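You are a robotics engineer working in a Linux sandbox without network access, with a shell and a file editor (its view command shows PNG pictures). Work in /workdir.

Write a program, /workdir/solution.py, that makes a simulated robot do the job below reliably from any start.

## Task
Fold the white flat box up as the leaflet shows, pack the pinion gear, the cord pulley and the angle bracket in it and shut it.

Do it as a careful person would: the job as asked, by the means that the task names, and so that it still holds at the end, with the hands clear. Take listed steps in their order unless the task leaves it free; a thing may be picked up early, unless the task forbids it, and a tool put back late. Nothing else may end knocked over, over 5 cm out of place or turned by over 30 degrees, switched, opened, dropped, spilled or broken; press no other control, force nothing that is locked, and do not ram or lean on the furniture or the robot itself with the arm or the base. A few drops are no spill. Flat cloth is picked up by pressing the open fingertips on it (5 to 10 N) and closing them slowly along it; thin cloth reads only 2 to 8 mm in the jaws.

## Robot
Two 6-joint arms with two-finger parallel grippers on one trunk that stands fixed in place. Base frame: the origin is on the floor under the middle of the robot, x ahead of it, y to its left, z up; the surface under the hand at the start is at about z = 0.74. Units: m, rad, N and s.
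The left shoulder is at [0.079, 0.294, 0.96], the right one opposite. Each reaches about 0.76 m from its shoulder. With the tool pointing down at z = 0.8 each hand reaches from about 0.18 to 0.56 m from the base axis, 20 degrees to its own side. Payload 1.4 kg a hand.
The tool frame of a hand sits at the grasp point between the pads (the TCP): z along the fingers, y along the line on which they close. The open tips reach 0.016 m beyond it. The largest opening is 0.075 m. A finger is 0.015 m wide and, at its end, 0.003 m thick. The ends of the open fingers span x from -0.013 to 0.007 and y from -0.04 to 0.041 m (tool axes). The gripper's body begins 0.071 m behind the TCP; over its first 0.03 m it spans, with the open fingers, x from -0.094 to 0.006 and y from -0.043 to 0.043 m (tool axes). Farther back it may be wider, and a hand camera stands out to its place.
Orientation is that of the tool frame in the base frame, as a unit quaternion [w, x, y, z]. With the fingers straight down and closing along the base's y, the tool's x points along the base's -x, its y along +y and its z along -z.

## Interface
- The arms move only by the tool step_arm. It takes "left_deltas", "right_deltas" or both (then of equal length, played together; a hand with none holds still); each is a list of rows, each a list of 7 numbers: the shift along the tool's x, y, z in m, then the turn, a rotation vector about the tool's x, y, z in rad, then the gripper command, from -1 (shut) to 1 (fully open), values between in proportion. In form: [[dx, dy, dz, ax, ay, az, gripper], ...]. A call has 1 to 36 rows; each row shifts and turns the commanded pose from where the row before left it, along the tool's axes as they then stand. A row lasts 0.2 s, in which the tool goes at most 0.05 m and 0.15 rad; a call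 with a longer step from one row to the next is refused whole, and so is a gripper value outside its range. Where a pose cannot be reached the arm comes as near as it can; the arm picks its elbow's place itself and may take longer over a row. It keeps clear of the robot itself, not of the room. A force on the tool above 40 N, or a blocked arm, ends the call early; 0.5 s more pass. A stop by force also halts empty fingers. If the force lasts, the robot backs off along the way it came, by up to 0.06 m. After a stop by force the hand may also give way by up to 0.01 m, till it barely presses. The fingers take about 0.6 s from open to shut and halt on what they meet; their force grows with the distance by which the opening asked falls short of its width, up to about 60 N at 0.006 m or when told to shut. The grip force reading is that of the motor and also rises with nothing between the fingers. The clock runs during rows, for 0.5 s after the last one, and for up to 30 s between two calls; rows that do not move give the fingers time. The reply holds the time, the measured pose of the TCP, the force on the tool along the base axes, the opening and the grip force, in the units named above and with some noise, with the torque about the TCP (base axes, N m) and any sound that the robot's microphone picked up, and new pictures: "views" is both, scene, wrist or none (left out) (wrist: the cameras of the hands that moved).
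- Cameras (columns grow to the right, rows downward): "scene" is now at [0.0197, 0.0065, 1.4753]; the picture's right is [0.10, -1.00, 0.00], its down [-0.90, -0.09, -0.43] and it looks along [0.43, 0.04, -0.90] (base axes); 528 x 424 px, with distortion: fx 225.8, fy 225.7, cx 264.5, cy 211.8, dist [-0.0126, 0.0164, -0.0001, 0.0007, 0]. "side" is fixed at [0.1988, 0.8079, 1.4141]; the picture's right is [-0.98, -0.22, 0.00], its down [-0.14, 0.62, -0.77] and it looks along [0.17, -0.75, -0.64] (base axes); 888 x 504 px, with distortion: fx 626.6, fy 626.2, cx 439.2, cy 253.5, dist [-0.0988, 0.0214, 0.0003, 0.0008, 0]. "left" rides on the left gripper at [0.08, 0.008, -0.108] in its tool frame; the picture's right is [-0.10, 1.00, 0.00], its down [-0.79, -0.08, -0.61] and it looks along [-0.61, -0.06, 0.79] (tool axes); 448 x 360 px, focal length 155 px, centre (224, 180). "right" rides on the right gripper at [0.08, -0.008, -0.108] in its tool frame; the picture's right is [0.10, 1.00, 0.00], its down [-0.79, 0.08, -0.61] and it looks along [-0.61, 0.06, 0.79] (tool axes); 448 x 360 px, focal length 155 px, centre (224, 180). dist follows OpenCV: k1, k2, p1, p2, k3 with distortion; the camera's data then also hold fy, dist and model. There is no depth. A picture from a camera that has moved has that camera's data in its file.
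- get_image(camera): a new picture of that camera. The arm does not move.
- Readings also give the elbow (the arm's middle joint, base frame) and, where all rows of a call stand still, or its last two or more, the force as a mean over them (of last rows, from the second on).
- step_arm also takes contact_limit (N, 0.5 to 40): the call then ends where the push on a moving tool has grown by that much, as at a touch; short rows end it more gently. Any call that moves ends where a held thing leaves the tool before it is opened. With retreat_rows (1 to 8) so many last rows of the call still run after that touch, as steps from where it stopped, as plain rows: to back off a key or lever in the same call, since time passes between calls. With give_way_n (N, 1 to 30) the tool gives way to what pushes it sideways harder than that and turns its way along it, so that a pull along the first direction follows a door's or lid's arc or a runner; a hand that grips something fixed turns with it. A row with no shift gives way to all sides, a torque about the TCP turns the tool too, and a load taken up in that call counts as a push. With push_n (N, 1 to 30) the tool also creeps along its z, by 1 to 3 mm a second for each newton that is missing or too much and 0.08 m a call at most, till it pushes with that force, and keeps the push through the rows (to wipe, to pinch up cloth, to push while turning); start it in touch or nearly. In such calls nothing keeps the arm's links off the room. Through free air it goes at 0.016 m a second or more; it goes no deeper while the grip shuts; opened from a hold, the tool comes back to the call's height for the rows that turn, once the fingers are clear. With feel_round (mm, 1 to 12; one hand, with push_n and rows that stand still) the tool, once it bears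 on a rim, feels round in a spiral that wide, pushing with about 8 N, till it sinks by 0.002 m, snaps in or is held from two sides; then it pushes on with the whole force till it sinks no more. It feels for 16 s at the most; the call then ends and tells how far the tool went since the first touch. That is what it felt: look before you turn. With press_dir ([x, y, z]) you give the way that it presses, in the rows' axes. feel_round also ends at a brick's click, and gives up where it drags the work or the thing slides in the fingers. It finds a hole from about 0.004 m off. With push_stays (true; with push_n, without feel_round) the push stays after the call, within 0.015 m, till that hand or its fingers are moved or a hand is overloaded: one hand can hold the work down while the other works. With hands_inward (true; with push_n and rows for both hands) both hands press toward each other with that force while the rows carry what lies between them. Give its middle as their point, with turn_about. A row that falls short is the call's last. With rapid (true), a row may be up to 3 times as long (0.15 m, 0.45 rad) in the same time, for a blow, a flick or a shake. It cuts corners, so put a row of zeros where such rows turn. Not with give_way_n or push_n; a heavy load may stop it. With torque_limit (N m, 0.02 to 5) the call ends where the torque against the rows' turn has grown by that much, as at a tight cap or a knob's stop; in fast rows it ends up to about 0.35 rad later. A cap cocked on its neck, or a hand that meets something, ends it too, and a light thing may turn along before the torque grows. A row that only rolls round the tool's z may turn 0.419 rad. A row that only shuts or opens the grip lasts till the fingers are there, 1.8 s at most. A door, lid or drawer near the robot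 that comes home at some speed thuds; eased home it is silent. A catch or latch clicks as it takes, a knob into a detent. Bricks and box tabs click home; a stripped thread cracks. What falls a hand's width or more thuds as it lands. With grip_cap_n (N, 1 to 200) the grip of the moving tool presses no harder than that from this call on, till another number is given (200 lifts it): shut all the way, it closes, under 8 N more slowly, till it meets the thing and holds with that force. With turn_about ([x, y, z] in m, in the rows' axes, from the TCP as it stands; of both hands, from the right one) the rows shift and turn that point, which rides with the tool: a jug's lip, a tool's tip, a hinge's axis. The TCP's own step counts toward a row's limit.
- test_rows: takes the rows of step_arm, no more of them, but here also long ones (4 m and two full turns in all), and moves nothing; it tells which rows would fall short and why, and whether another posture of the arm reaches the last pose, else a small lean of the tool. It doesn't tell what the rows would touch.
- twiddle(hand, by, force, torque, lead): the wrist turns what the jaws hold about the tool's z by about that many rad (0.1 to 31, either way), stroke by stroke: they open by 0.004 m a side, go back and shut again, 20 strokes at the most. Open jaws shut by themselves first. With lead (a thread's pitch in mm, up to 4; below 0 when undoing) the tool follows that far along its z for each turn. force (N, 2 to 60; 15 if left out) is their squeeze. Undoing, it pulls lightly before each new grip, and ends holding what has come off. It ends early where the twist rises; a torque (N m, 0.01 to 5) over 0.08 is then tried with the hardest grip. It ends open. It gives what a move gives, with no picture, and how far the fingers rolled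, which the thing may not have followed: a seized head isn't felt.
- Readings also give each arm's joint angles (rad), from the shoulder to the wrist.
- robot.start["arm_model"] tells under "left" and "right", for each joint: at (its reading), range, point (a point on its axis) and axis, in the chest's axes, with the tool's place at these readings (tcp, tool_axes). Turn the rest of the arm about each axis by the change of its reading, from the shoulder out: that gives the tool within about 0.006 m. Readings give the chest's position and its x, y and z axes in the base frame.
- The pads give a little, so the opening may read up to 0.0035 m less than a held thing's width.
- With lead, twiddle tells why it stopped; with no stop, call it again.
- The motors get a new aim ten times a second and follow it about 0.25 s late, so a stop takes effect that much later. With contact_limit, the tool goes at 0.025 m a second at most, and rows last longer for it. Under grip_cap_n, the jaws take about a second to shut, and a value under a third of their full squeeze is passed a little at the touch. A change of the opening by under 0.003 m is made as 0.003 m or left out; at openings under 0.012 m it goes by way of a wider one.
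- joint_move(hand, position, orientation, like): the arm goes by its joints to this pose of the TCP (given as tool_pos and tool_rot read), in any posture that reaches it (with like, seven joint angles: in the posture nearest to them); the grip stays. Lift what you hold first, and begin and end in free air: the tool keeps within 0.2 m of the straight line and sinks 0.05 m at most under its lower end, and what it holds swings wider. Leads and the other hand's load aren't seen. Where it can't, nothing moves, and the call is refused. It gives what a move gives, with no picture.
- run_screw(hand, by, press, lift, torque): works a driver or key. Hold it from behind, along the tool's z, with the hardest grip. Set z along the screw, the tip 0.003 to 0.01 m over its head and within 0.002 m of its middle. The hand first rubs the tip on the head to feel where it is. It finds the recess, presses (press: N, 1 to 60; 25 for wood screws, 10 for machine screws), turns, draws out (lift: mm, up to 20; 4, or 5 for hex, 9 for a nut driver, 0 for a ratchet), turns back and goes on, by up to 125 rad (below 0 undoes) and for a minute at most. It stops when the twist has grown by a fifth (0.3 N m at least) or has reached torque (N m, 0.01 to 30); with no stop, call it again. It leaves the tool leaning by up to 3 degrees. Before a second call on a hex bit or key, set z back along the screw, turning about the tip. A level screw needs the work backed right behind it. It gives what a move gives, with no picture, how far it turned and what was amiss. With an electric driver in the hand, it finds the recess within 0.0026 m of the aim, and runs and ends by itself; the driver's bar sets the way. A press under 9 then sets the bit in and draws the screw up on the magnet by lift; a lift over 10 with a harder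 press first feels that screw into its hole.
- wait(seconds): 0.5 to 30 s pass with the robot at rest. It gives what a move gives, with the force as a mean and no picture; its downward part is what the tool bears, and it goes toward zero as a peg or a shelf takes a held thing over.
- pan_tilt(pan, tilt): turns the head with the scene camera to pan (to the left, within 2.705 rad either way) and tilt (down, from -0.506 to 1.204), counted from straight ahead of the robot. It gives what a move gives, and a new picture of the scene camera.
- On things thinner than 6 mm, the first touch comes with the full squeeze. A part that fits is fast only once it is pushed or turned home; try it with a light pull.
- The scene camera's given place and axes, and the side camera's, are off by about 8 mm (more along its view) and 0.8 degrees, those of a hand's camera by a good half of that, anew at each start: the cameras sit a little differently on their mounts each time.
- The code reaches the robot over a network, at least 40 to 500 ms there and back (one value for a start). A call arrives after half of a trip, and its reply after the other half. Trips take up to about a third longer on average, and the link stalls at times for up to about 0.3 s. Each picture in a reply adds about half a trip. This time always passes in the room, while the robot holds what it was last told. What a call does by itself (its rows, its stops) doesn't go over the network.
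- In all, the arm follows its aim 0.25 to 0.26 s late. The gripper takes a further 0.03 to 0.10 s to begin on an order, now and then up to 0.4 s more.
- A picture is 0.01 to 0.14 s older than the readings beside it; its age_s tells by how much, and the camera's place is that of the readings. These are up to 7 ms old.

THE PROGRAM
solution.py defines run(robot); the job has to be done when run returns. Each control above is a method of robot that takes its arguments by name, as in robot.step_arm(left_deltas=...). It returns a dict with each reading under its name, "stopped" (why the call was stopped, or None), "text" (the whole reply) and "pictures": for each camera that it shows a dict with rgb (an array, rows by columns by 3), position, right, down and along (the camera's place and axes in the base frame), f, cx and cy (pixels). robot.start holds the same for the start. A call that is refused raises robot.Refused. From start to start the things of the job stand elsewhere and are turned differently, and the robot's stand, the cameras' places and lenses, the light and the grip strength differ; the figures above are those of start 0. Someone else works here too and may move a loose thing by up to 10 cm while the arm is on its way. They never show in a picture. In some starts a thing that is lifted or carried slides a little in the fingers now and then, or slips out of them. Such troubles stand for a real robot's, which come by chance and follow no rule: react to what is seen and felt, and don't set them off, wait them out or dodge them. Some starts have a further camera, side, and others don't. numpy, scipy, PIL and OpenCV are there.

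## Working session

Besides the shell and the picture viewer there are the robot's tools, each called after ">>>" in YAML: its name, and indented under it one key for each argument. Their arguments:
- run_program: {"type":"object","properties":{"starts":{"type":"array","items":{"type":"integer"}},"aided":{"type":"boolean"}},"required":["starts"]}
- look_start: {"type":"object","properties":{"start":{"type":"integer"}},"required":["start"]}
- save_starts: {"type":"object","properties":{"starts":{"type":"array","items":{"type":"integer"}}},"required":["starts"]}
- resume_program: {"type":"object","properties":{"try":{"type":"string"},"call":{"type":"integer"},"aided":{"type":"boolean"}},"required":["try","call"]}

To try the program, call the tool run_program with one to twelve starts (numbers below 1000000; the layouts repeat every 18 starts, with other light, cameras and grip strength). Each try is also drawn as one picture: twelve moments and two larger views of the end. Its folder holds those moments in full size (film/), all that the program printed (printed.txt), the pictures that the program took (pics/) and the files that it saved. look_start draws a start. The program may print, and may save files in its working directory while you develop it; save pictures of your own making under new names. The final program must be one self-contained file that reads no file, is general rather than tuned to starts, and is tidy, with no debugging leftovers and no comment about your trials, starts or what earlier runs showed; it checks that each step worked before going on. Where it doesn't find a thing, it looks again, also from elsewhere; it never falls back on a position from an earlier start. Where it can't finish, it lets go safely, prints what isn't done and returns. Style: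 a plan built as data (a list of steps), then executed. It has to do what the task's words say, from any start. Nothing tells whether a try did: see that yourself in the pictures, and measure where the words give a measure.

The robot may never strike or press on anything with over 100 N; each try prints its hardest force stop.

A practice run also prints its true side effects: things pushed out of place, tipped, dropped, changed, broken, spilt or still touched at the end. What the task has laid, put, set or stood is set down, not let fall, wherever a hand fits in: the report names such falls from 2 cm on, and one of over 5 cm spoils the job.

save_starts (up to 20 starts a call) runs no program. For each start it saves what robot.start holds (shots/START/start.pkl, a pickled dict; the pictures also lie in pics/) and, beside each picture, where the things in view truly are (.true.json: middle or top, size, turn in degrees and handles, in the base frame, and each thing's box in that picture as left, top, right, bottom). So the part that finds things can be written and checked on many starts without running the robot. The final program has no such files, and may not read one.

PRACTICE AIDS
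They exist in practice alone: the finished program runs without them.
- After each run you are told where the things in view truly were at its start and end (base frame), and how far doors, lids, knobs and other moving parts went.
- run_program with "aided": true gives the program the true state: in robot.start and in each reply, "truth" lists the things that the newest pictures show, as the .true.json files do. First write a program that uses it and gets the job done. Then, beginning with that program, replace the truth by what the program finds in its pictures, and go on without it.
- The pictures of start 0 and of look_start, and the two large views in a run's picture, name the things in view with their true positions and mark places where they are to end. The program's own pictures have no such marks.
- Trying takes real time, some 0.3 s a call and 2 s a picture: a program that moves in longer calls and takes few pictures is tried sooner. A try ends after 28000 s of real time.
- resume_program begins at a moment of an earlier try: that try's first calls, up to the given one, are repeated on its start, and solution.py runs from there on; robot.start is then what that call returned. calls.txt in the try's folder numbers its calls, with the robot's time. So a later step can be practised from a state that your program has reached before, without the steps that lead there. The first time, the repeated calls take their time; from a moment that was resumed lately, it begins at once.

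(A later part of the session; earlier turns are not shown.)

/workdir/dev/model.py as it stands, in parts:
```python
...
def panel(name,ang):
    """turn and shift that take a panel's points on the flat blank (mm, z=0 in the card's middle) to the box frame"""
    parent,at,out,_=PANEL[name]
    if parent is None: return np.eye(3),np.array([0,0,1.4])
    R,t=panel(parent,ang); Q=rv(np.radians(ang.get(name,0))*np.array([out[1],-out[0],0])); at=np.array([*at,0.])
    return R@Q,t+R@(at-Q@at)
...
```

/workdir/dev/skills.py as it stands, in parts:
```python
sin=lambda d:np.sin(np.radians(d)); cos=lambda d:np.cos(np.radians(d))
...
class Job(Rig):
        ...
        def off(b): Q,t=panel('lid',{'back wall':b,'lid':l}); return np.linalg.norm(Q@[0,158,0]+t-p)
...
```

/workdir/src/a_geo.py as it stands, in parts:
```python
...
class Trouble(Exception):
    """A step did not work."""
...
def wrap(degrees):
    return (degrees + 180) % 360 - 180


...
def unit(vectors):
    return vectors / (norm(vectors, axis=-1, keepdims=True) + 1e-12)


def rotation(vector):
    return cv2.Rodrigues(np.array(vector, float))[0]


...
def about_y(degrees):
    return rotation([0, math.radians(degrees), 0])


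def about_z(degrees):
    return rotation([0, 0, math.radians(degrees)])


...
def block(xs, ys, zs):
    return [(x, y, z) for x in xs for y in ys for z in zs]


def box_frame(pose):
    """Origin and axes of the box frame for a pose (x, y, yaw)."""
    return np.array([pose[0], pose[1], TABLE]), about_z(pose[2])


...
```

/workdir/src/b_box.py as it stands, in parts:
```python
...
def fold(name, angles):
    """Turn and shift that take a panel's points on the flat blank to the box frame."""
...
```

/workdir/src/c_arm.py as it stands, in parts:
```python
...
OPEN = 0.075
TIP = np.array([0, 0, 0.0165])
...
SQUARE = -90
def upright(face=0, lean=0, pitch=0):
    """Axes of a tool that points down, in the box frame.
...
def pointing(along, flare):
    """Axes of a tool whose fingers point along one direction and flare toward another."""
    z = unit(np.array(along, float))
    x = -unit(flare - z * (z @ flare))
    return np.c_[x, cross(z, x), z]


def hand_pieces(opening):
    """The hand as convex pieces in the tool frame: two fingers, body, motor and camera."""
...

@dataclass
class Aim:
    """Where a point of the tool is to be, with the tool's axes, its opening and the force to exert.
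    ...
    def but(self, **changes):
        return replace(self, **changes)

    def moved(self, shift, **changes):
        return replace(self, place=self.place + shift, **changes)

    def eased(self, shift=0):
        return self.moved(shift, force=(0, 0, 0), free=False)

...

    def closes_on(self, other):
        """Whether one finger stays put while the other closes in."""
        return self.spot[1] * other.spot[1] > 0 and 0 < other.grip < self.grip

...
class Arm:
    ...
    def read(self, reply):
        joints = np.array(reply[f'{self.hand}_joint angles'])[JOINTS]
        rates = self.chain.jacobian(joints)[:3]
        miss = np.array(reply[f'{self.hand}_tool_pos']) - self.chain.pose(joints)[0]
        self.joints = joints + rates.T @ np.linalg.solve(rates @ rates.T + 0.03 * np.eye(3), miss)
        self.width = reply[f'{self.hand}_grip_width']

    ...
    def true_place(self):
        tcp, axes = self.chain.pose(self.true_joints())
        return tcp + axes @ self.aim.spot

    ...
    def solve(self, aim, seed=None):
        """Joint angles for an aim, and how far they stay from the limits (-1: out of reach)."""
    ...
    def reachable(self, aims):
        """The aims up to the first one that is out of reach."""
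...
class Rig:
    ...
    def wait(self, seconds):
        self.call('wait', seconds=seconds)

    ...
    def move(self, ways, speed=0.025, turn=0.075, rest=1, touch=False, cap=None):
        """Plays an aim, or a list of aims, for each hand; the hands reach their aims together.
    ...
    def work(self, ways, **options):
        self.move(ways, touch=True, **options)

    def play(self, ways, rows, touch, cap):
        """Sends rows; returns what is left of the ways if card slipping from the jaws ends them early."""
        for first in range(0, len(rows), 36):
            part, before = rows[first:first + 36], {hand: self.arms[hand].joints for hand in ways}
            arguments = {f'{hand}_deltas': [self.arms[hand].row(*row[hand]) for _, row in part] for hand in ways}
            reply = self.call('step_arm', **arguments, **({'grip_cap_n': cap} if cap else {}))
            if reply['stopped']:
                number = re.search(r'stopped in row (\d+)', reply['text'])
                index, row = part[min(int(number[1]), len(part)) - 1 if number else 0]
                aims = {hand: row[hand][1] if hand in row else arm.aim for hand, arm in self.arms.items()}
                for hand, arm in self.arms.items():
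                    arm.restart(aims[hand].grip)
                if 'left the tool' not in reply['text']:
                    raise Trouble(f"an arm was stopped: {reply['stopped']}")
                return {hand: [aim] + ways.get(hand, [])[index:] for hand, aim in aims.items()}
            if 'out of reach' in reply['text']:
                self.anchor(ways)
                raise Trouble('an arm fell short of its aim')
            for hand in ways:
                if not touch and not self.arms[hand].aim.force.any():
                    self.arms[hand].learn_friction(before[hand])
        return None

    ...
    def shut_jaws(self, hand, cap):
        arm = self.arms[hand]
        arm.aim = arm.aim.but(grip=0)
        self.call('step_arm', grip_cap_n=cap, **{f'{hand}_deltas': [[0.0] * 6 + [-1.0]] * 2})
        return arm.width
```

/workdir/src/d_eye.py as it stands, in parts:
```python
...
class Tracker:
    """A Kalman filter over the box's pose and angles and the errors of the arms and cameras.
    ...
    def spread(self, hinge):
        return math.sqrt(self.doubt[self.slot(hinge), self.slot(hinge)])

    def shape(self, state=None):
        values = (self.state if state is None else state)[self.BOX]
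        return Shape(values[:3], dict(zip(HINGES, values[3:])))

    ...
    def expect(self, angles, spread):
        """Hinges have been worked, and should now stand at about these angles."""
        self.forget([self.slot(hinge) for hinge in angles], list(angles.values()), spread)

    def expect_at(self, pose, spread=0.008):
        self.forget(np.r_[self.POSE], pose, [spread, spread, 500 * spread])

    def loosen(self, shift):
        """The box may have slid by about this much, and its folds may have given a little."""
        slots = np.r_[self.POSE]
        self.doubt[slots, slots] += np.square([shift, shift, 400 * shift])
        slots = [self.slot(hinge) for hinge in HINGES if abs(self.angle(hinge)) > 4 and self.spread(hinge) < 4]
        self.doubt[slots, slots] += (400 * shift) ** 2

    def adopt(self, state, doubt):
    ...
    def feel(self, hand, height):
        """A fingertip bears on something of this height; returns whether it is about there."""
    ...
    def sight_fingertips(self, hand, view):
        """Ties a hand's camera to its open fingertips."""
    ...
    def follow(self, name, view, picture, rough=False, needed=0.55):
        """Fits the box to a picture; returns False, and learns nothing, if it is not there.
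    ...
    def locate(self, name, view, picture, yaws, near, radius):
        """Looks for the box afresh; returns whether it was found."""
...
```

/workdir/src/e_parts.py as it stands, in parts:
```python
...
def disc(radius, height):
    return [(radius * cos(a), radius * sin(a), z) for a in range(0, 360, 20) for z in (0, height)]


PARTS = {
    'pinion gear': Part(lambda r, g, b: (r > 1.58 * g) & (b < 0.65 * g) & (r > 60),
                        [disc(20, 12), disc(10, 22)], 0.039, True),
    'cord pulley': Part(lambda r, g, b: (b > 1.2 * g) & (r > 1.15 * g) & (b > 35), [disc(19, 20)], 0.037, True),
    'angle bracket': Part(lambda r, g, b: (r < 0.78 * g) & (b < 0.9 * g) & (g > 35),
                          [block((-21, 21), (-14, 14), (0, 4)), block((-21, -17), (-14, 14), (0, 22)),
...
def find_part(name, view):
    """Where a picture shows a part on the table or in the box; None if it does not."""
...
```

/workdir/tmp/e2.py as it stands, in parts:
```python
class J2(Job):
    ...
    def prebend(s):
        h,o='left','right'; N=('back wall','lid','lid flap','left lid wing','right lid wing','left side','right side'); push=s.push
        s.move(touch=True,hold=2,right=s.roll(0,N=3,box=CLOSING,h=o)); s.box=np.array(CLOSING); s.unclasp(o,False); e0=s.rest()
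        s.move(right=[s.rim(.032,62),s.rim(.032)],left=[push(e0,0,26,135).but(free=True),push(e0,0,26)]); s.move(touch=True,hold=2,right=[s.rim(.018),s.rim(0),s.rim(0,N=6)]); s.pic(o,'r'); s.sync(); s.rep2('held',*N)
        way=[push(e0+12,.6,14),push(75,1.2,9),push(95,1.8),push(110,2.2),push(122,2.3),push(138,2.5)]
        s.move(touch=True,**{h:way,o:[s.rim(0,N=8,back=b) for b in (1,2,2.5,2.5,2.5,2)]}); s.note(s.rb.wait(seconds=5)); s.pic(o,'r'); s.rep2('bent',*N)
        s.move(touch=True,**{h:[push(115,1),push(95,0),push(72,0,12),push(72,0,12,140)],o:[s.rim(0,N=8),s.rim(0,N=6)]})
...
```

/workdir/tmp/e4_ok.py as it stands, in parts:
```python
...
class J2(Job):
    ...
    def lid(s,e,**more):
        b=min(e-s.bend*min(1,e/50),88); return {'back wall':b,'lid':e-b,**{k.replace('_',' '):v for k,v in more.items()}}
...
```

```bash
cd /workdir; python3 - <<'E'
s=open('src/c_arm.py').read()
s=s.replace("return {hand: [aim] + ways.get(hand, [])[index:] for hand, aim in aims.items()}",
"return {hand: [aim] + ways.get(hand, [])[index:] for hand, aim in aims.items()\n                        if hand in ways or aim.force.any()}")
s=s.replace('''@dataclass
class Aim:''','''def finger(offset):
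    """The spot on the line through the fingertips that lies so many mm along the tool's y."""
    return TIP + [0, offset * MM, 0]


@dataclass
class Aim:''')
s=s.replace('''    def closes_on(self, other):''','''    def clearance(self, points):
        """How far the hand stays from the nearest of some points."""
        local = (points - self.tcp) @ self.axes
        facets = (ConvexHull(piece).equations for piece in hand_pieces(self.grip))
        return min((local @ planes[:, :3].T + planes[:, 3]).max(1).min(initial=1) for planes in facets)

    def closes_on(self, other):''')
open('src/c_arm.py','w').write(s)
E
cat > src/f_job.py <<'E'
# ---------------------------------------------------------------- the robot at the box

FACING = (0.352, 0.0, SQUARE)
SIDEWAYS = (0.37, -0.03, 0.0)
CARD = 3
LOOKOUTS = [(0.36, 0.16, 0), (0.3, 0.15, 70), (0.42, 0.38, -30)]
SIGHTS = [((20, 30, 113), upright(30)), ((75, 30, 76), upright(0, 35)), ((50, 0, 75), upright(80, 0, -20)),
          ((30, 40, 64), upright(20, 0, 5)), ((60, 20, 74), upright(10, 15, -10))]


def home(hand):
    return Aim([0.3, -0.29 * SIGN[hand], 0.93], about_z(SQUARE) @ upright(), free=True)


class Job(Rig):
    """The arms, with what is known of the box and the parts and of what the hands hold."""

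    def __init__(self, robot):
        super().__init__(robot)
        self.eye = Tracker(self)
        self.parts = {}
        self.picked = None
        self.clasped = None

    def at(self, place, axes, grip, force=(0, 0, 0), spot=TIP, side=1, pose=None, **more):
        """An aim given in the box frame; side -1 mirrors it to the box's left half."""
        origin, frame = box_frame(self.eye.pose if pose is None else pose)
        frame, mirror = frame * [side, 1, 1], np.array([1, side, 1])
        return Aim(origin + frame @ place * MM, frame @ axes * mirror, grip * MM, frame @ force, spot * mirror, **more)

    def on(self, panel, angles, place, axes, *rest, **more):
        """An aim given on the flat blank and carried along with a panel."""
        turn, shift = fold(panel, angles)
        return self.at(turn @ place + shift, turn @ axes, *rest, **more)

    def in_box(self, point):
        origin, frame = box_frame(self.eye.pose)
        return (point - origin) @ frame / MM

    def tipped(self, aim, v, degrees):
        """An aim carried round a line on the table that runs along u; positive lifts the lid's end."""
        origin, frame = box_frame(self.eye.pose)
        pivot, turn = origin + frame[:, 1] * v * MM, rotation(frame[:, 0] * math.radians(degrees))
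        return aim.but(place=pivot + turn @ (aim.place - pivot), axes=turn @ aim.axes)

    def rise(self, hand, height=0.075):
        aim = self.arms[hand].aim
        return aim.eased(UP * max(0, TABLE + height - aim.place[2]))

    def over(self, hand, aim, height=0.075):
        """Up from where the hand is, and across to above an aim."""
        return [self.rise(hand, height), aim.eased(UP * max(0, TABLE + height - aim.place[2])).but(free=True)]

    def away(self, *hands):
        ways = {hand: [self.rise(hand), home(hand)] for hand in hands or HANDS
                if norm(self.arms[hand].aim.place - home(hand).place) > 0.02}
        if ways:
            self.work(ways, speed=0.03)

    def glance(self, camera, slid=0.003, rough=False):
        """Fits the box, which may have slid by so much, to a new picture; returns whether it was there."""
        self.eye.loosen(slid)
        return self.eye.follow(camera, *self.eye.view(camera), rough)

    def look(self, camera, slid=0.003, rough=False):
        if not self.glance(camera, slid, rough) and not self.glance('scene', slid, rough):
            raise Trouble('the box is not as it should be')

    def stands(self, hinge, least):
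        """Whether a hinge has been seen to stand at this angle or more."""
        return self.eye.angle(hinge) >= least and self.eye.spread(hinge) < 7

    def check(self, hinge, least):
        if not self.stands(hinge, least):
            raise Trouble(f'the {hinge} stands at {self.eye.angle(hinge):.0f} degrees')

    def check_grip(self, hand, thing, least=1, most=4.5):
        if not least <= self.arms[hand].width / MM <= most:
            raise Trouble(f'the {hand} hand does not have the {thing}')

    def vantages(self):
        """Cameras to search with, round after round; the hands go elsewhere between the rounds."""
        self.away()
        yield 'scene', *HANDS
        for x, y, face in LOOKOUTS:
            self.move({hand: Aim([x, -y * SIGN[hand], 0.95], about_z(SQUARE + face * SIGN[hand]) @ upright(), free=True)
                       for hand in HANDS})
            yield 'scene', *HANDS


def find_box(job):
    for cameras in job.vantages():
        for camera in cameras:
            if job.eye.locate(camera, *job.eye.view(camera), range(-180, 180, 6), (0.37, 0), 0.24):
                return
    raise Trouble('the box is not to be seen')


def find_box_again(job, slid):
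    """Looks for the box from the head, near where it should be and then anywhere."""
    job.away()
    job.eye.loosen(slid)
    view, picture = job.eye.view('scene')
    x, y, yaw = job.eye.pose
    if not (job.eye.follow('scene', view, picture, needed=0.75)
            or job.eye.locate('scene', view, picture, yaw + np.arange(-60, 61, 6), (x, y), 0.14)):
        find_box(job)


def calibrate(job, sights):
    """Learns each arm's errors from pictures of the blank, which must lie still meanwhile."""
    eye = job.eye
    x, y, _ = eye.pose
    stand = (np.clip(x, 0.33, 0.36), np.clip(y, -0.07, 0.07), SQUARE)
    known, seen = (eye.state.copy(), eye.doubt.copy()), dict.fromkeys(HANDS, 0)
    for hand in HANDS:
        for place, axes in sights:
            job.move({hand: job.at(place, axes, OPEN / MM, side=SIGN[hand], pose=stand, free=True),
                      OTHER[hand]: home(OTHER[hand])}, rest=2)
            view, picture = eye.view(hand)
            eye.sight_fingertips(hand, view)
            seen[hand] += eye.follow(hand, view, picture)
    job.away()
    if min(seen.values()) < len(sights) - 1 or not job.glance('scene', 0):
        eye.adopt(*known)
        raise Trouble('the pictures of the blank do not agree')


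# ---------------------------------------------------------------- moving the box

def pivot_of(pose):
    """The point on the table about which the box is turned."""
    return np.array(pose[:2]) + 0.048 * about_z(pose[2])[:2, 1]


def azimuth(hand, x, y):
    return math.degrees(math.atan2(y + 0.3 * SIGN[hand], x - 0.06))


def drag(job, goal):
    """Slides the flat blank toward a pose under two fingertips, which go farther since they slip."""
    def aim(hand, share, height=CARD):
        turn = 1.15 * np.clip(wrap(goal[2] - start[2]), -40, 40) * (share - 0.5)
        middle = pivot_of(start) + 1.15 * share * (pivot_of(goal) - pivot_of(start))
        x, y = middle - 0.08 * SIGN[hand] * about_z(turn)[:2, 1]
        outward = about_z(azimuth(hand, x, y))
        tilt = np.interp(math.hypot(x - 0.06, y + 0.3 * SIGN[hand]), [0.42, 0.56], [0, 32])
        axes = about_z(SQUARE + turn) @ upright(0, 4 * SIGN[hand], np.interp(x, [0.27, 0.33], [14, 0]))
        return Aim([x, y, TABLE + height * MM], outward @ about_y(-tilt) @ outward.T @ axes, 0)

    start = job.eye.pose
    job.move({hand: job.over(hand, aim(hand, 0), 0.06) for hand in HANDS})
    job.look('right')
    start = job.eye.pose
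    job.work({hand: [aim(hand, 0, 10), aim(hand, 0).but(force=-7 * UP)] for hand in HANDS})
    ways = {}
    for hand in HANDS:
        job.eye.feel(hand, CARD * MM)
        way = aim(hand, 1).place - aim(hand, 0).place
        force = 2.2 * way / (norm(way) + 0.003) - 4 * UP
        ways[hand] = [aim(hand, share).but(force=force) for share in np.linspace(0, 1, 5)]
        ways[hand] += [None, aim(hand, 1).but(force=-3 * UP)]
    job.work(ways, speed=0.014)
    yaw = start[2] + np.clip(wrap(goal[2] - start[2]), -40, 40)
    job.eye.expect_at((*(pivot_of(goal) - pivot_of((0, 0, yaw))), yaw))
    find_box_again(job, 0.012)


def side_pinch(job, hand, v, grip=0, u=106, pose=None):
    """The jaws astride a standing side, v mm from its middle."""
    toward = np.sign(v)
    axes = pointing((-cos(25), toward * sin(25), 0), (0, toward, 0))
    return job.on('right side', {'right side': 91}, (u, abs(v), 0), axes, grip, side=SIGN[hand], pose=pose)


def take_side(job, hand, v):
    job.move({hand: [job.rise(hand), side_pinch(job, hand, v, 32, 150).but(free=True)]})
    job.look(hand)
    job.move({hand: side_pinch(job, hand, v, 32)})
    job.work({hand: [side_pinch(job, hand, v, 12), side_pinch(job, hand, v), None]}, rest=2)
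    job.check_grip(hand, f'{hand} side')


def carry(job, goal):
    """Slides the box to a pose by its right side."""
    job.away('left')
    take_side(job, 'right', 15)
    start = job.eye.pose
    turn, poses = wrap(goal[2] - start[2]), []
    for share in np.linspace(0, 1, 7)[1:]:
        yaw, bow = start[2] + turn * share, [0.015 * sin(180 * share) * abs(turn) / 90, 0]
        middle = pivot_of(start) + (pivot_of(goal) - pivot_of(start)) * share - bow
        poses.append((*(middle - pivot_of((0, 0, yaw))), yaw))
    job.work({'right': [side_pinch(job, 'right', 15, pose=pose) for pose in poses]}, turn=0.1, rest=2)
    job.eye.expect_at(goal)
    job.work({'right': [side_pinch(job, 'right', 15, 25), None, side_pinch(job, 'right', 15, 25, 150)]})
    job.look('right')


def bring(job, goal, near, turned):
    """Moves the box until it lies within so many m and degrees of a pose."""
    for _ in range(7):
        pose = job.eye.pose
        if norm(pose[:2] - goal[:2]) < near and abs(wrap(pose[2] - goal[2])) < turned:
            return
        if job.eye.angle('right side') > 60:
            carry(job, goal)
        else:
            drag(job, goal)
    raise Trouble('the box does not come to its place')


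def hold(job, hand, place, axes, push, side=1, rough=False):
    """Pins the box to the table with shut fingertips; returns the aim that does so."""
    def aim(height, force=(0, 0, 0)):
        return job.at((*place, CARD + height), axes, 0, force, side=side)

    job.work({hand: job.over(hand, aim(0))})
    job.look(hand, 0.008, rough)
    job.work({hand: [aim(8), aim(0, -push * UP)]})
    job.eye.feel(hand, CARD * MM)
    return job.arms[hand].aim


def braced(held, aims, share):
    """The holding hand's aims, pushing back against a share of what the other hand pushes."""
    return [held.but(force=held.force - share * aim.force * [1, 1, 0]) for aim in aims]


E
cat > src/g_parts.py <<'E'
# ---------------------------------------------------------------- handling the parts

PLATFORM = np.array(block((0.16,), np.arange(-0.5, 0.5, 0.01), np.arange(0.75, 0.891, 0.01)))
WAITING_SPOTS = [(0.32, 0.36), (0.42, 0.36), (0.37, 0.44), (0.5, 0.39)]
PACKED_SPOTS = {'pinion gear': (-52, 14), 'cord pulley': (-10, -10), 'angle bracket': (39, 18)}
CARRYING = 0.049


@dataclass
class Grasp:
    """A hand astride a part of a given width; its fingers flare toward face and lean that way by pitch."""
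    hand: str
    x: float
    y: float
    face: float
    pitch: float
    width: float

    def aim(self, height=0.0, play=None):
        """The aim at a height above the table, with the jaws shut or so much wider than the part."""
        back = 0.007 * math.tan(math.radians(self.pitch))
        place = [self.x - back * cos(self.face), self.y - back * sin(self.face),
                 TABLE + height + 0.002 + 0.004 * abs(sin(self.pitch))]
        return Aim(place, about_z(SQUARE + self.face) @ upright(0, 0, self.pitch), self.width + play if play else 0)

    def possible(self, job, obstacles, play):
        low, high = self.aim(0, play), self.aim(CARRYING, play)
        return (min(job.arms[self.hand].solve(aim)[1] for aim in (low, high)) > 0.1
                and low.clearance(PLATFORM) > 0.022 and low.clearance(obstacles) > 0.003)


def survey(job, names):
    """Looks for parts from one place after another until each has been seen well."""
    found = {}
    for cameras in job.vantages():
        for camera in cameras:
            view, _ = job.eye.view(camera)
            for name in PARTS:
                seen = find_part(name, view)
                if seen and (name not in found or seen.match > found[name].match):
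                    found[name] = seen
        if all(name in found and found[name].match > 0.7 for name in names):
            break
    job.parts = found
    for name in names:
        if name not in found:
            raise Trouble(f'the {name} is not to be seen')


def other_parts(job, name):
    return [np.array([seen.x, seen.y, TABLE]) for other, seen in job.parts.items() if other != name]


def obstacles_for(job, name):
    """Points on the other parts and on what stands up of the box."""
    edges = job.eye.shape().edges()[0]
    return np.vstack([edges[edges[:, 2] > TABLE + 0.008]]
                     + [place + np.array(disc(22, 22)) * MM for place in other_parts(job, name)])


def choose_grasp(job, name, pitches, last=None):
    """The handiest grasp that the part's place allows, preferring one like the last."""
    part, (x, y, yaw, _), options = PARTS[name], job.parts[name], []
    for hand in HANDS:
        if part.is_round:
            grips = [(x, y, face, part.width) for face in range(-90, 91, 15)]
        else:
            grips = [(x - 0.008 * cos(yaw), y - 0.008 * sin(yaw), wrap(yaw + turn), part.width) for turn in (0, 180)]
            grips += [(x, y, wrap(yaw + turn), 0.0415) for turn in (90, 270)]
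        for *place, face, width in grips:
            for pitch in pitches:
                cost = abs(pitch) + 0.15 * abs(face - azimuth(hand, x, y) / 2) + 25 * (width != part.width)
                cost += 60 * (y * SIGN[hand] > 0)
                if last and (last.hand, last.pitch) == (hand, pitch) and abs(face - last.face) < 14:
                    cost -= 15
                options.append((cost, Grasp(hand, *place, face, pitch, width)))
    obstacles = obstacles_for(job, name)
    options.sort(key=lambda option: option[0])
    return next((grasp for _, grasp in options if grasp.possible(job, obstacles, 0.022)), None)


def pick(job, name, pitches):
    """Looks at a part from just above it until it lies as expected, and takes it."""
    grasp = choose_grasp(job, name, pitches)
    for _ in range(4):
        if not grasp:
            raise Trouble(f'there is no way to take the {name}')
        hand = grasp.hand
        job.away(OTHER[hand])
        job.move({hand: job.over(hand, grasp.aim(0, 0.03), 0.085) + [grasp.aim(CARRYING, 0.03)]})
        seen = find_part(name, job.eye.view(hand)[0])
        if not seen or seen.match < 0.5:
            raise Trouble(f'the {name} is no longer there')
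        job.parts[name] = seen
        last, grasp = grasp, choose_grasp(job, name, pitches, grasp)
        if (grasp and (grasp.hand, grasp.pitch) == (hand, last.pitch) and abs(grasp.face - last.face) < 25
                and math.hypot(grasp.x - last.x, grasp.y - last.y) < 0.02):
            break
    else:
        raise Trouble(f'the {name} does not keep still')
    job.move({hand: [grasp.aim(0.03, 0.022), grasp.aim(0, 0.022)]}, speed=0.02, rest=2)
    job.shut_jaws(hand, 20)
    job.check_grip(hand, name, 15, 50)
    job.picked = replace(grasp, width=job.arms[hand].width)
    return job.picked


def carry_over(job, name, start, goal, height):
    """Lifts a part and takes it, level, to above its goal."""
    def between(share):
        x, y, face = (a + (b - a) * share for a, b in ((start.x, goal.x), (start.y, goal.y), (start.face, goal.face)))
        return replace(start, x=x, y=y, face=face).aim(height)

    job.work({start.hand: [between(share) for share in np.linspace(0, 1, 4)]}, turn=0.1)
    job.check_grip(start.hand, name, start.width / MM - 6, 50)


def set_down(job, grasp, floor=0.0):
    """Sets the held part on the table, or on a floor above it, and lifts the hand off."""
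    hand = grasp.hand
    job.work({hand: [grasp.aim(floor + 0.012), grasp.aim(floor).but(force=-3 * UP)]}, speed=0.015)
    job.picked = None
    job.work({hand: [grasp.aim(floor, 0.012), None, grasp.aim(0.06, 0.012)]}, cap=200)


def is_packed(job, name):
    u, v, _ = job.in_box(np.array([*job.parts[name][:2], TABLE]))
    return abs(u) < 70 and -42 < v < 48


def park(job, name, anyway=False):
    """Sets a part aside where neither the blank nor the hands will sweep over it."""
    if name not in job.parts:
        survey(job, [name])
    if 0.29 < job.parts[name].x < 0.48 and abs(job.parts[name].y) > 0.32 and not anyway:
        return
    grasp = pick(job, name, (0, 12, -12, 24, -24, 35, -35))
    taken = np.vstack([job.eye.shape().edges()[0], *other_parts(job, name)])[:, :2]
    goals = (replace(grasp, x=x, y=-y * SIGN[grasp.hand], face=face)
             for room in (0.08, 0.055) for x, y in WAITING_SPOTS for face in (0, 45, -45, 90, -90)
             if norm(taken - [x, -y * SIGN[grasp.hand]], axis=1).min() > room)
    obstacles = obstacles_for(job, name)
    goal = next((goal for goal in goals if goal.possible(job, obstacles, 0.012)), None)
    if not goal:
        raise Trouble(f'there is no room for the {name}')
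    carry_over(job, name, grasp, goal, CARRYING if job.eye.angle('right side') > 20 else 0.034)
    set_down(job, goal)
    seen = find_part(name, job.eye.view(goal.hand)[0])
    if not seen or math.hypot(seen.x - goal.x, seen.y - goal.y) > 0.035:
        raise Trouble(f'the {name} is not where it was set')
    job.parts[name] = seen


def packed_spot(job, name, grasp):
    """The grasp that sets a part in the box, as near to its own spot as the others leave room for."""
    origin, frame = box_frame(job.eye.pose)
    spots = [PACKED_SPOTS[name]] + [(u, v) for u in range(-56, 45, 4) for v in range(-14, 23, 4)]
    others, obstacles = other_parts(job, name), obstacles_for(job, name)
    for room in (0.045, 0.041):
        for spot in sorted(spots, key=lambda spot: math.dist(spot, PACKED_SPOTS[name])):
            place = origin + frame[:, :2] @ spot * MM
            goal = replace(grasp, x=place[0], y=place[1], face=wrap(job.eye.pose[2]))
            if (all(norm(place - other) > room for other in others)
                    and goal.aim(CARD * MM, 0.012).clearance(obstacles) > room - 0.044):
                return goal
    raise Trouble(f'there is no room for the {name} in the box')


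def pack(job, name):
    if name not in job.parts:
        survey(job, [name])
    if is_packed(job, name):
        return
    bring(job, SIDEWAYS, 0.04, 20)
    if not choose_grasp(job, name, (0,)):
        park(job, name, anyway=True)
    grasp = pick(job, name, (0,))
    carry_over(job, name, grasp, packed_spot(job, name, grasp), CARRYING)
    job.look(grasp.hand)
    set_down(job, packed_spot(job, name, grasp), CARD * MM)
    job.parts.pop(name)
    seen = find_part(name, job.eye.view(grasp.hand)[0])
    if seen:
        job.parts[name] = seen
    if not seen or not is_packed(job, name):
        raise Trouble(f'the {name} is not in the box')


E
cat > src/h_tray.py <<'E'
# ---------------------------------------------------------------- folding the sides and ears

def bite(job, hand):
    """Starts a side's crease: one fingertip presses the base while the other pad lifts the side's edge."""
    def aim(lean, grip, span, push, height=CARD):
        return job.at((u, -30, height), upright(0, lean), grip, -push * UP, finger(span / 2), SIGN[hand])

    side = f'{hand} side'
    flat = job.eye.angle(side) < 6
    u = 74 if flat else 55
    gap = 86.5 + 37.5 * cos(job.eye.angle(side)) - u
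    wide, lean = min(75, gap + 11), math.degrees(CARD / gap) + 0.7 if flat else 0
    job.away(OTHER[hand])
    job.move({hand: job.over(hand, aim(lean, wide, wide, 0), 0.04)})
    job.look(hand)
    job.work({hand: [aim(lean, wide, wide, 0, 9), aim(lean, wide, wide, 20)]})
    job.eye.feel(hand, CARD * MM)
    job.eye.expect({side: 18}, 14)
    job.work({hand: aim(lean, 0, gap, 20)}, cap=18, rest=3)
    job.work({hand: aim(-33, 0, gap - 6, 20)}, turn=0.12 if flat else 0.055, rest=0)
    wide = min(75, gap + 8)
    job.work({hand: [aim(-33, wide, wide, 8), aim(-15, wide, wide, 0, 35)]}, cap=200, turn=0.12)
    job.look(hand, 0.006)


def stand_side(job, hand):
    """Pushes a side well past upright with a fingertip and holds it there, so that it springs back upright."""
    def arc(angle, push, gap=0, down=0):
        out, across = np.array([cos(angle), 0, sin(angle)]), np.array([-sin(angle), 0, cos(angle)])
        slope = max(angle, 38)
        place = [86.5 + gap, 0, HALF_CARD] + 37.5 * out - 1.5 * across - 9 * np.array([cos(slope), 0, sin(slope)])
        return job.at(place, upright(0, 90 - min(slope, 64)), 28, push * across - down * UP, finger(-14), SIGN[hand])

    side, other = f'{hand} side', OTHER[hand]
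    if job.stands(side, 82):
        return
    bring(job, FACING, 0.03, 8)
    for _ in range(5):
        if not job.stands(side, 14):
            bite(job, hand)
    job.check(side, 14)
    first = job.eye.angle(side)
    job.move({hand: job.over(hand, arc(first, 0, 18), 0.04) + [arc(first, 0, 18)]})
    held = hold(job, other, (18, 0), upright(10, 38), 20, SIGN[other])
    job.look(hand)
    job.eye.expect({side: 86, f'{hand} back ear': -10, f'{hand} front ear': -10}, 10)
    way = [arc(first, 0, 2), arc(first + 8, 2.5), arc(max(first + 15, 42), 4.6)]
    way += [arc(angle, 5.5) for angle in (60, 78, 95, 112, 130) if angle > first + 15]
    way += [arc(141, 6), arc(143, 6, down=8)]
    job.work({hand: way, other: braced(held, way, 0.45)}, speed=0.012)
    job.wait(12)
    way = [arc(135, 4), arc(115, 1), arc(90, 0), arc(76, 0)]
    job.work({hand: way + [way[-1].moved(0.04 * UP)], other: braced(held, way, 0.45)})
    job.look(hand, 0.005)
    job.away()
    job.check(side, 78)


def fold_ear(job, hand, end):
    """Pinches an ear, rolls it well past square and lets it go at a right angle to its side."""
    def aim(angle, grip=0, side=80, u=104.5):
        angles = {'right side': side, f'right {end} ear': angle}
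        return job.on(f'right {end} ear', angles, (u, toward * 86.5, 0), axes, grip, side=SIGN[hand])

    def astride(lead, height=0.0):
        """The open jaws round the ear, already turned ahead by lead where the wrist needs that."""
        angle, side = job.eye.angle(ear), job.eye.angle(f'{hand} side')
        return aim(angle, 30 + 0.3 * lead, side).moved(height * UP, axes=aim(angle + lead, 0, min(side, 79)).axes)

    ear, toward = f'{hand} {end} ear', 1 if end == 'back' else -1
    axes = pointing((-cos(12), toward * sin(12), 0), (0, toward, 0))
    lead = next((lead for lead in range(0, 60, 2) if job.arms[hand].solve(astride(lead, 0.046))[1] > 0.08), 60)
    job.move({hand: [job.rise(hand), astride(lead, 0.046).but(free=True)]})
    job.look(hand)
    first = job.eye.angle(ear) + lead
    job.move({hand: astride(lead)})
    job.work({hand: [astride(lead).but(grip=0.012), aim(first, 0, min(job.eye.angle(f'{hand} side'), 79)), None]}, rest=2)
    job.check_grip(hand, ear)
    job.eye.expect({ear: 86}, 10)
    job.eye.expect({f'{hand} side': 87}, 5)
    way = job.arms[hand].reachable([aim(angle) for angle in (*np.linspace(first, 120, 5)[1:], *range(122, 152, 2))])
    job.work({hand: way[:4] + way[-1:]}, turn=0.135, rest=2)
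    job.wait(10)
    job.work({hand: [aim(120), aim(103, 0, 86), aim(90, 0, 91), aim(90, 22, 91), None, aim(90, 22, 91, 150)]}, turn=0.13)
    job.look(hand, 0.005)
    job.check(ear, 77)


def fold_ears(job, hand):
    other = OTHER[hand]
    bring(job, FACING, 0.008, 3)
    hold(job, other, (55, 140), upright(10, 35), 10, SIGN[other])
    for end in ('back', 'front'):
        if not job.stands(f'{hand} {end} ear', 80):
            fold_ear(job, hand, end)
    job.away()


# ---------------------------------------------------------------- rolling the front
#
# The box lies sideways, its front to the robot's right. The right hand works on the front,
# its fingers closing along v: the near one is outside the box, the far one toward the lid.

def outward(angle):
    """The way that a front panel points when it is folded up by an angle."""
    return np.array([0, -cos(angle), sin(angle)])


def inward(angle):
    """The way that such a panel is pushed to fold it farther."""
    return np.array([0, sin(angle), cos(angle)])


def near_finger(job, place, lean, grip, force=(0, 0, 0)):
    return job.at(place, upright(-90, lean), grip, force, finger(-grip / 2))


def sweep(job, held, aim, stages, share):
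    """Pushes a panel round its crease, learning stage by stage how stiff that is; returns the stiffness."""
    stiffness = 1
    for stage in stages:
        way = [aim(angle, stiffness * push) for angle, push in stage]
        job.work({'right': way, 'left': braced(held, way, share)}, speed=0.012)
        lag = (way[-1].place - job.arms['right'].true_place()) @ unit(way[-1].force)
        stiffness *= 1 + np.clip(150 * lag / stage[-1][1], -0.18, 0.18)
    return stiffness


def get_under_front(job):
    """Tips the box up by its left side and lowers the front's edge onto the right hand's near finger."""
    def low(v, height=4):
        return near_finger(job, (-48, v, height), 52, 42)

    def side(tilt, *more):
        return job.tipped(side_pinch(job, 'left', -25, *more), 244, -tilt)

    job.move({'right': job.over('right', low(-156), 0.05) + [low(-156, 12)]})
    take_side(job, 'left', -25)
    job.work({'left': side(3.6), 'right': low(-156)})
    job.work({'right': low(-125)}, speed=0.015)
    job.work({'left': [side(1.8), side(1.8, 25), None, side(1.8, 25, 160)]})


def crease_front(job):
    """Breaks the crease at the top of the front wall, then the one at its foot."""
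    def arc(angle, push):
        place = [-48, -100, HALF_CARD] + 40 * outward(angle) - 1.5 * inward(angle) - 11 * outward(max(angle, 38))
        return near_finger(job, place, 90 - np.clip(angle, 38, 55), 18 if angle < 40 else 12, push * inward(angle))

    def pinch(wall, top, grip=0, push=0, v=-121):
        return job.on('inner wall', {'front wall': wall, 'wall top': top}, (-48, v, 0),
                      pointing((0, 1, 0), (1, 0, 0)), grip, push * inward(wall))

    if job.stands('front wall', 16) and job.stands('wall top', 45):
        return
    bring(job, SIDEWAYS, 0.025, 6)
    get_under_front(job)
    held = hold(job, 'left', (3, -78), upright(-90, -42), 23, rough=True)
    job.eye.expect({'wall top': 12, 'inner wall': 7}, 6)
    job.look('left')
    job.eye.expect({'front wall': 22, 'wall top': 56}, 10)
    job.eye.expect({'inner wall': 2}, 3)
    job.work({'right': near_finger(job, (-48, -125, 4), 52, 22)})
    sweep(job, held, arc, [[(20, 3), (42, 5.4)], [(60, 6.6), (75, 6.8)], [(90, 6.8), (102, 6.8)]], 0.15)
    job.wait(6)
    job.work({'right': [arc(85, 3.5), arc(64, 0.5), pinch(0, 66, 14), pinch(0, 66), None], 'left': held}, speed=0.015, rest=2)
    job.check_grip('right', 'inner wall')
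    job.work({'left': [held.eased(), held.eased(box_frame(job.eye.pose)[1] @ [0, 0.04, 0.05])]})
    pin_base(job)
    way = job.arms['right'].reachable([pinch(wall, 66 - wall / 8, 0, min(3, wall / 8)) for wall in range(8, 53, 4)])
    job.work({'right': way[:-1:4] + way[-1:]}, turn=0.1, rest=5)
    job.check_grip('right', 'inner wall')
    job.work({'right': [pinch(27, 62), pinch(27, 62, 28), None, pinch(27, 62, 28, v=-160)]}, turn=0.12)
    job.look('right')


def pin_base(job):
    def aim(height, push):
        return job.at((-8, 32, CARD + height), upright(-90, -35), 0, -push * UP)

    if not job.arms['left'].aim.force.any():
        job.work({'left': job.over('left', aim(0, 0)) + [aim(8, 0), aim(0, 20)]})
        job.eye.feel('left', CARD * MM)
    return job.arms['left'].aim


def roll_front(job):
    """Stands the front wall up with the near finger, then folds the inner wall down with the far one."""
    def arc(angle, push, back=0):
        gap = 1.5 + 8 * math.tan(math.radians(max(0, 40 - angle)))
        place = [-5, -62.5, HALF_CARD] + min(32, 39 - angle / 8) * outward(angle) - gap * inward(angle) + back * outward(40)
        return near_finger(job, place, 50, 64, push * inward(angle))

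    def astride(height, lean, grip, push, down):
        return near_finger(job, (-5, -63.5, height), lean, grip, (0, push, -down))

    if not job.arms['left'].aim.force.any():
        bring(job, SIDEWAYS, 0.03, 8)
    held, first = pin_base(job), np.clip(job.eye.angle('front wall'), 19, 50)
    job.move({'right': [job.rise('right', 0.1), arc(first - 10, 0, 50).but(free=True)]})
    job.look('right')
    job.clicks = 0
    job.eye.expect({'front wall': 89, 'wall top': 82, 'inner wall': 96}, 7)
    job.eye.expect({f'{half} {panel}': 89 for half in HANDS for panel in ('side', 'front ear')}, 3)
    stages = [[(first - 10, 0), (first + 5, 1.5), (max(45, first + 7), 4.2), (58, 5.5)], [(74, 6.3), (85, 6.5)]]
    stiffness = sweep(job, held, arc, stages, 0.4)
    job.work({'right': [astride(27, 55, 50, 6.2 * stiffness, 0), astride(27, 55, 37, 5.5 * stiffness, 0)]}, speed=0.012)
    for stage in ((28, 38, 34, 1.5, 7), (28, 25, 31, -1.5, 12), (26, 8, 29, -1, 11),
                  (22, 0, 26, 0, 9), (20, 0, 17, 0, 6), (20, 0, 6, 0, 5)):
        job.work({'right': astride(*stage), 'left': held}, speed=0.012, rest=2)
    frame = box_frame(job.eye.pose)[1]
    job.work({'left': [held.eased(), held.eased(frame @ [0, 0.03, 0.05]), held.eased(frame @ [0, 0.09, 0.05])]})
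    pry(job)
    job.look('right', 0.008)
    job.check('front wall', 80)


def pry(job):
    """Rocks the jaws over the front wall's top, so that the far fingertip brings the tabs to their slots."""
    def aim(lean, grip):
        return job.at((u, v, 40.4), upright(-90, -lean), grip, -12 * UP, finger(-grip / 2) - [0, 0, (40.4 - z) * MM])

    u, v, z = job.in_box(job.arms['right'].true_place())
    for lean in (8, 16, 24):
        grip = (7.5 + (40.4 - z) * sin(lean)) / cos(lean)
        job.work({'right': aim(lean, grip)}, rest=2)
    loose = aim(5, 26).eased(box_frame(job.eye.pose)[1] @ [0, -0.004, 0])
    job.work({'right': [aim(24, grip + 12), None, loose, loose.moved(0.05 * UP)]})


def seat_tabs(job):
    """Presses on top of the rolled front until both tabs have clicked into their slots."""
    def aim(u, height, push=0):
        return job.at((u, -59, height), upright(0), 0, -push * UP)

    for u in (0, 47, -47):
        job.work({'right': job.over('right', aim(u, 41), 0.08)})
        job.look('right')
        job.work({'right': [aim(u, 47), aim(u, 41, 22), None, aim(u, 41), aim(u, 90)]})
        if job.clicks >= 2:
            break
    job.eye.expect({'front wall': 89, 'wall top': 88, 'inner wall': 91}, 1 if job.clicks >= 2 else 8)
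    job.look('right')
    job.check('front wall', 84)
    job.away()


E
cat > src/i_lid.py <<'E'
# ---------------------------------------------------------------- folding the lid
#
# The right hand clasps the rolled front and turns the box so that the left one can work.
# The lid's swing is the sum of the back wall's and the lid's own angle: 180 is shut.

def lid_angles(swing, bend, **flaps):
    back = min(swing - bend * min(1, swing / 50), 88)
    return {'back wall': back, 'lid': swing - back, **{name.replace('_', ' '): angle for name, angle in flaps.items()}}


def lid_swing(job):
    return job.eye.angle('back wall') + job.eye.angle('lid')


def rim(job, grip=0, down=3, height=19):
    return job.at((0, -59.3, height), upright(-90), grip, -down * UP, pose=job.clasped)


def clasp(job, goal):
    """Takes the box by its rolled front, if the right hand does not have it yet, and slides it to a pose."""
    if job.clasped is None:
        job.move({'right': job.over('right', rim(job, 30), 0.08)})
        job.look('right')
        job.clasped = job.eye.pose
        job.move({'right': rim(job, 30, 0)})
        job.work({'right': [rim(job, 16, 0), rim(job, 0, 0), rim(job)]}, rest=2)
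    job.check_grip('right', 'rolled front', 6.5, 11)
    job.clasped = goal
    job.eye.expect_at(goal, 0.006)
    job.work({'right': rim(job, down=2), 'left': home('left')}, turn=0.1, rest=2)
    job.look('scene', 0)


def raise_back(job):
    """Tips the box to get a fingertip under the lid, and swings lid and back wall up past upright."""
    def under(swing, push=0, below=0, v=222):
        turn, shift = fold('lid', lid_angles(swing, 9))
        axes = upright(-90, np.interp(swing, [30, 90], [-57, -40]))
        return job.at(turn @ [0, v, -HALF_CARD - below] + shift, axes, 0, push * turn[:, 2], finger(-2.5))

    if job.stands('back wall', 35):
        return
    clasp(job, SIDEWAYS)
    job.eye.expect({'back wall': 44}, 14)
    job.eye.expect({'lid': 4}, 3)
    job.work({'right': job.tipped(rim(job, down=2), -64, 10),
              'left': job.over('left', under(0, 0, -12, 268), 0.06) + [under(0, 0, -12, 268)]}, turn=0.06)
    job.work({'left': under(0, 0, -12, 224)})
    job.work({'right': job.tipped(rim(job, down=6), -64, -1), 'left': under(18, 1)})
    job.work({'left': [under(swing, 1.3) for swing in (35, 50, 65, 80, 95, 108)]}, rest=3)
    job.wait(4)
    job.work({'left': [under(85, 0.5), under(62), under(45), under(45, v=290), home('left')], 'right': rim(job)})
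    job.eye.expect({f'{half} back ear': 88 for half in HANDS}, 3)
    job.look('scene')
    job.check('back wall', 33)


def take_flap(job, aim, flap, first, wide, back):
    """Brings the left hand's jaws round a flap of the lid and pinches it."""
    job.move({'left': aim(first, wide, back).but(free=True)})
    job.look('left')
    job.move({'left': aim(first, wide)})
    job.work({'left': [aim(first, 13), aim(first), None]}, rest=2)
    job.check_grip('left', flap)


def fold_wing(job, half, slant, pose):
    """Rolls a wing nearly flat against the lid and holds it, so that it springs back square."""
    def aim(angle, grip=0, back=0):
        angles = {'back wall': job.eye.angle('back wall'), 'lid': job.eye.angle('lid'), wing: angle}
        return job.on(wing, angles, [k * 102, 184, 0] - back * axes[:, 2], axes, grip)

    wing, k = f'{half} lid wing', SIGN[half]
    axes = pointing((-k * sin(slant), -cos(slant), 0), (k * cos(slant), -sin(slant), 0))
    if job.stands(wing, 85):
        return
    clasp(job, pose)
    first = max(15, job.eye.angle(wing))
    take_flap(job, aim, wing, first, 36, 50)
    job.eye.expect({wing: 91}, 12)
    way = job.arms['left'].reachable([aim(angle) for angle in (*np.linspace(first, 135, 5)[1:], *range(140, 157, 2))])
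    job.work({'left': way[:4] + way[-1:]}, turn=0.135, rest=2)
    job.wait(10)
    job.work({'left': [aim(125), aim(96), aim(96, 24), None, aim(96, 24, 55)]}, turn=0.135)
    job.look('left')
    job.check(wing, 80)


def fold_flap(job, pose):
    """Creases the lid's front flap only part of the way: its spring is what keeps the lid shut."""
    def aim(angle, grip=0, back=0, sink=0):
        angles = {'back wall': job.eye.angle('back wall') - sink, 'lid': job.eye.angle('lid'), 'lid flap': angle}
        return job.on('lid flap', angles, (-0.4 * back, 229 + 0.9 * back, 0), axes, grip)

    axes = pointing((sin(60), -cos(60), 0), (cos(60), sin(60), 0))
    if job.stands('lid flap', 46):
        return
    clasp(job, pose)
    first = max(5, job.eye.angle('lid flap'))
    take_flap(job, aim, 'lid flap', first, 44, 35)
    job.eye.expect({'lid flap': 54}, 12)
    job.work({'left': [aim(max(first, 35)), aim(70, sink=3), aim(107, sink=8)]}, turn=0.135, rest=3)
    job.work({'left': [aim(80, sink=3), aim(58), aim(58, 30), None, aim(58, 30, 35)]}, turn=0.135)
    job.look('left')
    job.check('lid flap', 42)


# ---------------------------------------------------------------- shutting the lid

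class Closing:
    """The two hands' aims while the lid is shut.

    The left hand's open jaws sit astride the box's rear corner: one fingertip on the lid, the
    other backing the rear wall. The right hand holds the front, then guides the flap in.
    """

    def __init__(self, job):
        self.job, self.pose, self.bend = job, job.eye.pose, job.eye.angle('lid')

    def outside(self, panel, v, swing):
        turn, shift = fold(panel, lid_angles(swing, self.bend))
        return turn @ [0, v, -HALF_CARD] + shift

    def corner(self, swing, ahead=0, down=0, back=0, low=0):
        """The left hand at a swing of the lid; low is the share of its push that acts at the lower finger."""
        v, upper = 100 + np.interp(swing, [122, 159], [30, 55]), max(swing, 104)
        span = self.outside('lid', v, upper) - self.outside('back wall', 88, upper)
        slope = max(math.degrees(math.atan2(-span[1], span[2])), np.interp(swing, [60, 104], [25, 0]))
        axes = upright(-90, slope - 90)
        return self.job.at(self.outside('lid', v, swing) - back * axes[:, 2], axes, norm(span), (0, -ahead, -down),
                           finger(-norm(span) / 2), pose=self.pose, lever=-low * span[2] * MM * UP)

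    def hook(self, lean, push):
        """The right hand's jaws loosely over the front, leaning out of the lid's way."""
        grip = np.interp(lean, [0, 30], [14, 20])
        return self.job.at((0, -64, np.interp(lean, [15, 58], [20, 28])), upright(-90, lean), grip, (0, push, 0),
                           finger(-grip / 2), pose=self.job.clasped)

    def horn(self, v, height, push=0, down=0):
        """The right hand as a shoehorn: the flap slides down the back of its far finger."""
        return self.job.at((0, v, height), upright(-90, 14), 6, (0, push, -down), finger(5.5))

    def lid_height(self):
        return self.job.in_box(self.job.arms['left'].true_place())[2]


def lower_lid(job, hands):
    """Swings the lid down until its wings are inside the sides and its flap is just over the front."""
    first = lid_swing(job)
    job.move({'left': [hands.corner(first, back=130).moved(0.02 * UP, free=True), hands.corner(first, back=60)]})
    job.look('left')
    hands.pose = job.eye.pose
    job.move({'left': hands.corner(first, back=10)})
    job.eye.expect({'back wall': 90}, 3)
    job.eye.expect({'lid': 69, 'lid flap': job.eye.angle('lid flap')}, 6)
    stages = [(max(swing, first + 5), ahead, down)
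              for swing, ahead, down in ((0, 1, 0), (78, 2.8, 0.5), (90, 4, 1.4), (98, 6.5, 3), (106, 8, 4.5))]
    job.work({'left': [hands.corner(*stage) for stage in stages],
              'right': [rim(job).but(force=hands.hook(0, 0.8 * stage[1]).force - 2 * UP) for stage in stages]}, rest=2)
    job.work({'right': [hands.hook(0, 7), hands.hook(15, 7.5), hands.hook(35, 7.5), hands.hook(58, 7.5)]}, turn=0.1)
    for stages in ([(122, 8, 5.5)], [(140, 5.5, 5.3), (152, 3.5, 4.9), (157, 1.8, 4.5), (157, 1, 4.3)]):
        job.work({'left': [hands.corner(*stage) for stage in stages],
                  'right': [hands.hook(58, stage[1] - 0.6) for stage in stages]}, rest=2)
    hook = hands.hook(58, 0)
    job.clasped = None
    job.work({'right': [hook.moved(0.002 * UP - 0.035 * hook.axes[:, 2]), hands.horn(-95, 56), hands.horn(-80, 56)]}, turn=0.13)


def tuck_flap(job, hands):
    """Bends the flap back behind the front and presses the lid down; returns whether the flap went in."""
    def both(*stages):
        job.work({'left': [hands.corner(swing, ahead, down, low=0.6 * min(1, horn[2] / 4)) for swing, ahead, down, horn in stages],
                  'right': [hands.horn(*stage[3]) for stage in stages]}, speed=0.012, rest=2)

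    job.look('right', 0.005)
    high = hands.lid_height()
    both((159, 1.2, 4.4, (-72, 56, 0.3)), (159, 1.8, 4.6, (-66, 51, 2, 0.3)), (159, 2.8, 4.8, (-59, 47, 3.5, 0.3)),
         (160, 4.3, 5.5, (-49, 44.5, 5.3)))
    for stage in ((164, 4.3, 9, (-51, 43.5, 5.3)), (167, 4.5, 13, (-52, 43, 5.3)), (168, 5, 18, (-52, 43, 5)),
                  (169, 4.5, 23, (-53, 43, 4))):
        if hands.lid_height() > high - 6:
            both(stage)
    job.work({'left': hands.corner(171, 1.5, 9), 'right': [hands.horn(-60, 46), hands.horn(-85, 56)]})
    return hands.lid_height() < high - 13


def shut_lid(job, pose):
    clasp(job, pose)
    hands = Closing(job)
    lower_lid(job, hands)
    for _ in range(3):
        if tuck_flap(job, hands):
            break
        job.work({'left': [hands.corner(150, 1, 2), hands.corner(157, 1, 4.3)], 'right': hands.horn(-80, 56)}, rest=3)
    else:
        raise Trouble('the flap does not go in')
    job.work({'left': hands.corner(181, 1.5, 20)}, rest=3)
    job.wait(5)
    shut, frame = hands.corner(180), box_frame(hands.pose)[1]
    job.work({'left': [shut, shut.moved(frame @ [0, 0.008, 0.01]), shut.moved(frame @ [0, 0.02, 0.05])]})
    job.wait(3)
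    job.eye.expect({'back wall': 87, 'lid flap': 85}, 3)
    job.eye.expect({'lid': 92}, 10)
    job.look('right', 0.005)
    job.away()
    if lid_swing(job) < 173:
        raise Trouble('the lid does not stay shut')


E
cat > src/j_plan.py <<'E'
# ---------------------------------------------------------------- the plan

Step = namedtuple('Step', 'text skill arguments hinges', defaults=((), ()))
FRONT = ('front wall', 'wall top', 'inner wall')
PLAN = [
    Step('find the flat box', find_box),
    Step("learn the arms' errors", calibrate, (SIGHTS[:3],)),
    Step('set the pinion gear aside', park, ('pinion gear',)),
    Step('set the cord pulley aside', park, ('cord pulley',)),
    Step('set the angle bracket aside', park, ('angle bracket',)),
    Step('bring the box before the robot', bring, (FACING, 0.02, 6)),
    Step("refine the arms' errors", calibrate, (SIGHTS[2:],)),
    Step('stand the right side up', stand_side, ('right',), ('right side',)),
    Step('stand the left side up', stand_side, ('left',), ('left side',)),
    Step('turn the right ears in', fold_ears, ('right',), ('right back ear', 'right front ear')),
    Step('turn the left ears in', fold_ears, ('left',), ('left back ear', 'left front ear')),
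    Step('crease the front', crease_front, (), FRONT),
    Step('roll the front over the ears', roll_front, (), FRONT),
    Step('press the tabs into their slots', seat_tabs, (), FRONT),
    Step('pack the pinion gear', pack, ('pinion gear',)),
    Step('pack the cord pulley', pack, ('cord pulley',)),
    Step('pack the angle bracket', pack, ('angle bracket',)),
    Step('raise the back', raise_back, (), ('back wall',)),
    Step("fold the lid's right wing in", fold_wing, ('right', 25, (0.36, -0.09, 25)), ('right lid wing',)),
    Step("fold the lid's left wing in", fold_wing, ('left', 20, (0.47, -0.09, 10)), ('left lid wing',)),
    Step("fold the lid's flap in", fold_flap, ((0.39, -0.1, -30),), ('lid flap',)),
    Step('shut the lid', shut_lid, ((0.37, -0.02, 0),), ('back wall', 'lid')),
]
TRIES = 4


def let_go(job):
    """Sets down what is carried, opens the jaws and takes the hands home."""
    grasp = job.picked
    if grasp and job.arms[grasp.hand].width > 0.012:
        job.work({grasp.hand: grasp.aim(job.arms[grasp.hand].aim.place[2] - grasp.aim().place[2])})
        set_down(job, grasp)
    job.picked = job.clasped = None
    ways = {}
    for hand, arm in job.arms.items():
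        loose = arm.aim.eased().but(grip=min(OPEN, arm.width + 0.016))
        back = [loose.moved(-depth * loose.axes[:, 2]) for depth in (0.02, 0.045) if loose.place[2] < 0.92]
        ways[hand] = [arm.aim.eased(), loose, loose] + arm.reachable(back)
    job.work(ways, cap=200)
    job.away()


def recover(job, step):
    """Lets go and looks afresh at the box, above all at the hinges that the step works."""
    let_go(job)
    job.parts = {}
    if step.skill is not find_box:
        job.eye.expect({hinge: job.eye.angle(hinge) for hinge in step.hinges}, 40)
        find_box_again(job, 0.01)


def attempt(job, step):
    for tried in range(TRIES):
        try:
            if tried:
                recover(job, step)
            step.skill(job, *step.arguments)
            return True
        except (Trouble, job.robot.Refused) as trouble:
            print(f'Could not {step.text}: {trouble}')
    return False


def execute(job, steps):
    for i, step in enumerate(steps):
        if not attempt(job, step):
            print('Not done: ' + '; '.join(left.text for left in steps[i:]) + '.')
            try:
                let_go(job)
            except (Trouble, job.robot.Refused) as trouble:
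                print(f'Could not take the hands clear: {trouble}')
            return
    print('The box is folded, packed and shut.')


def run(robot):
    execute(Job(robot), PLAN)
E
```

```text
(no output)
```

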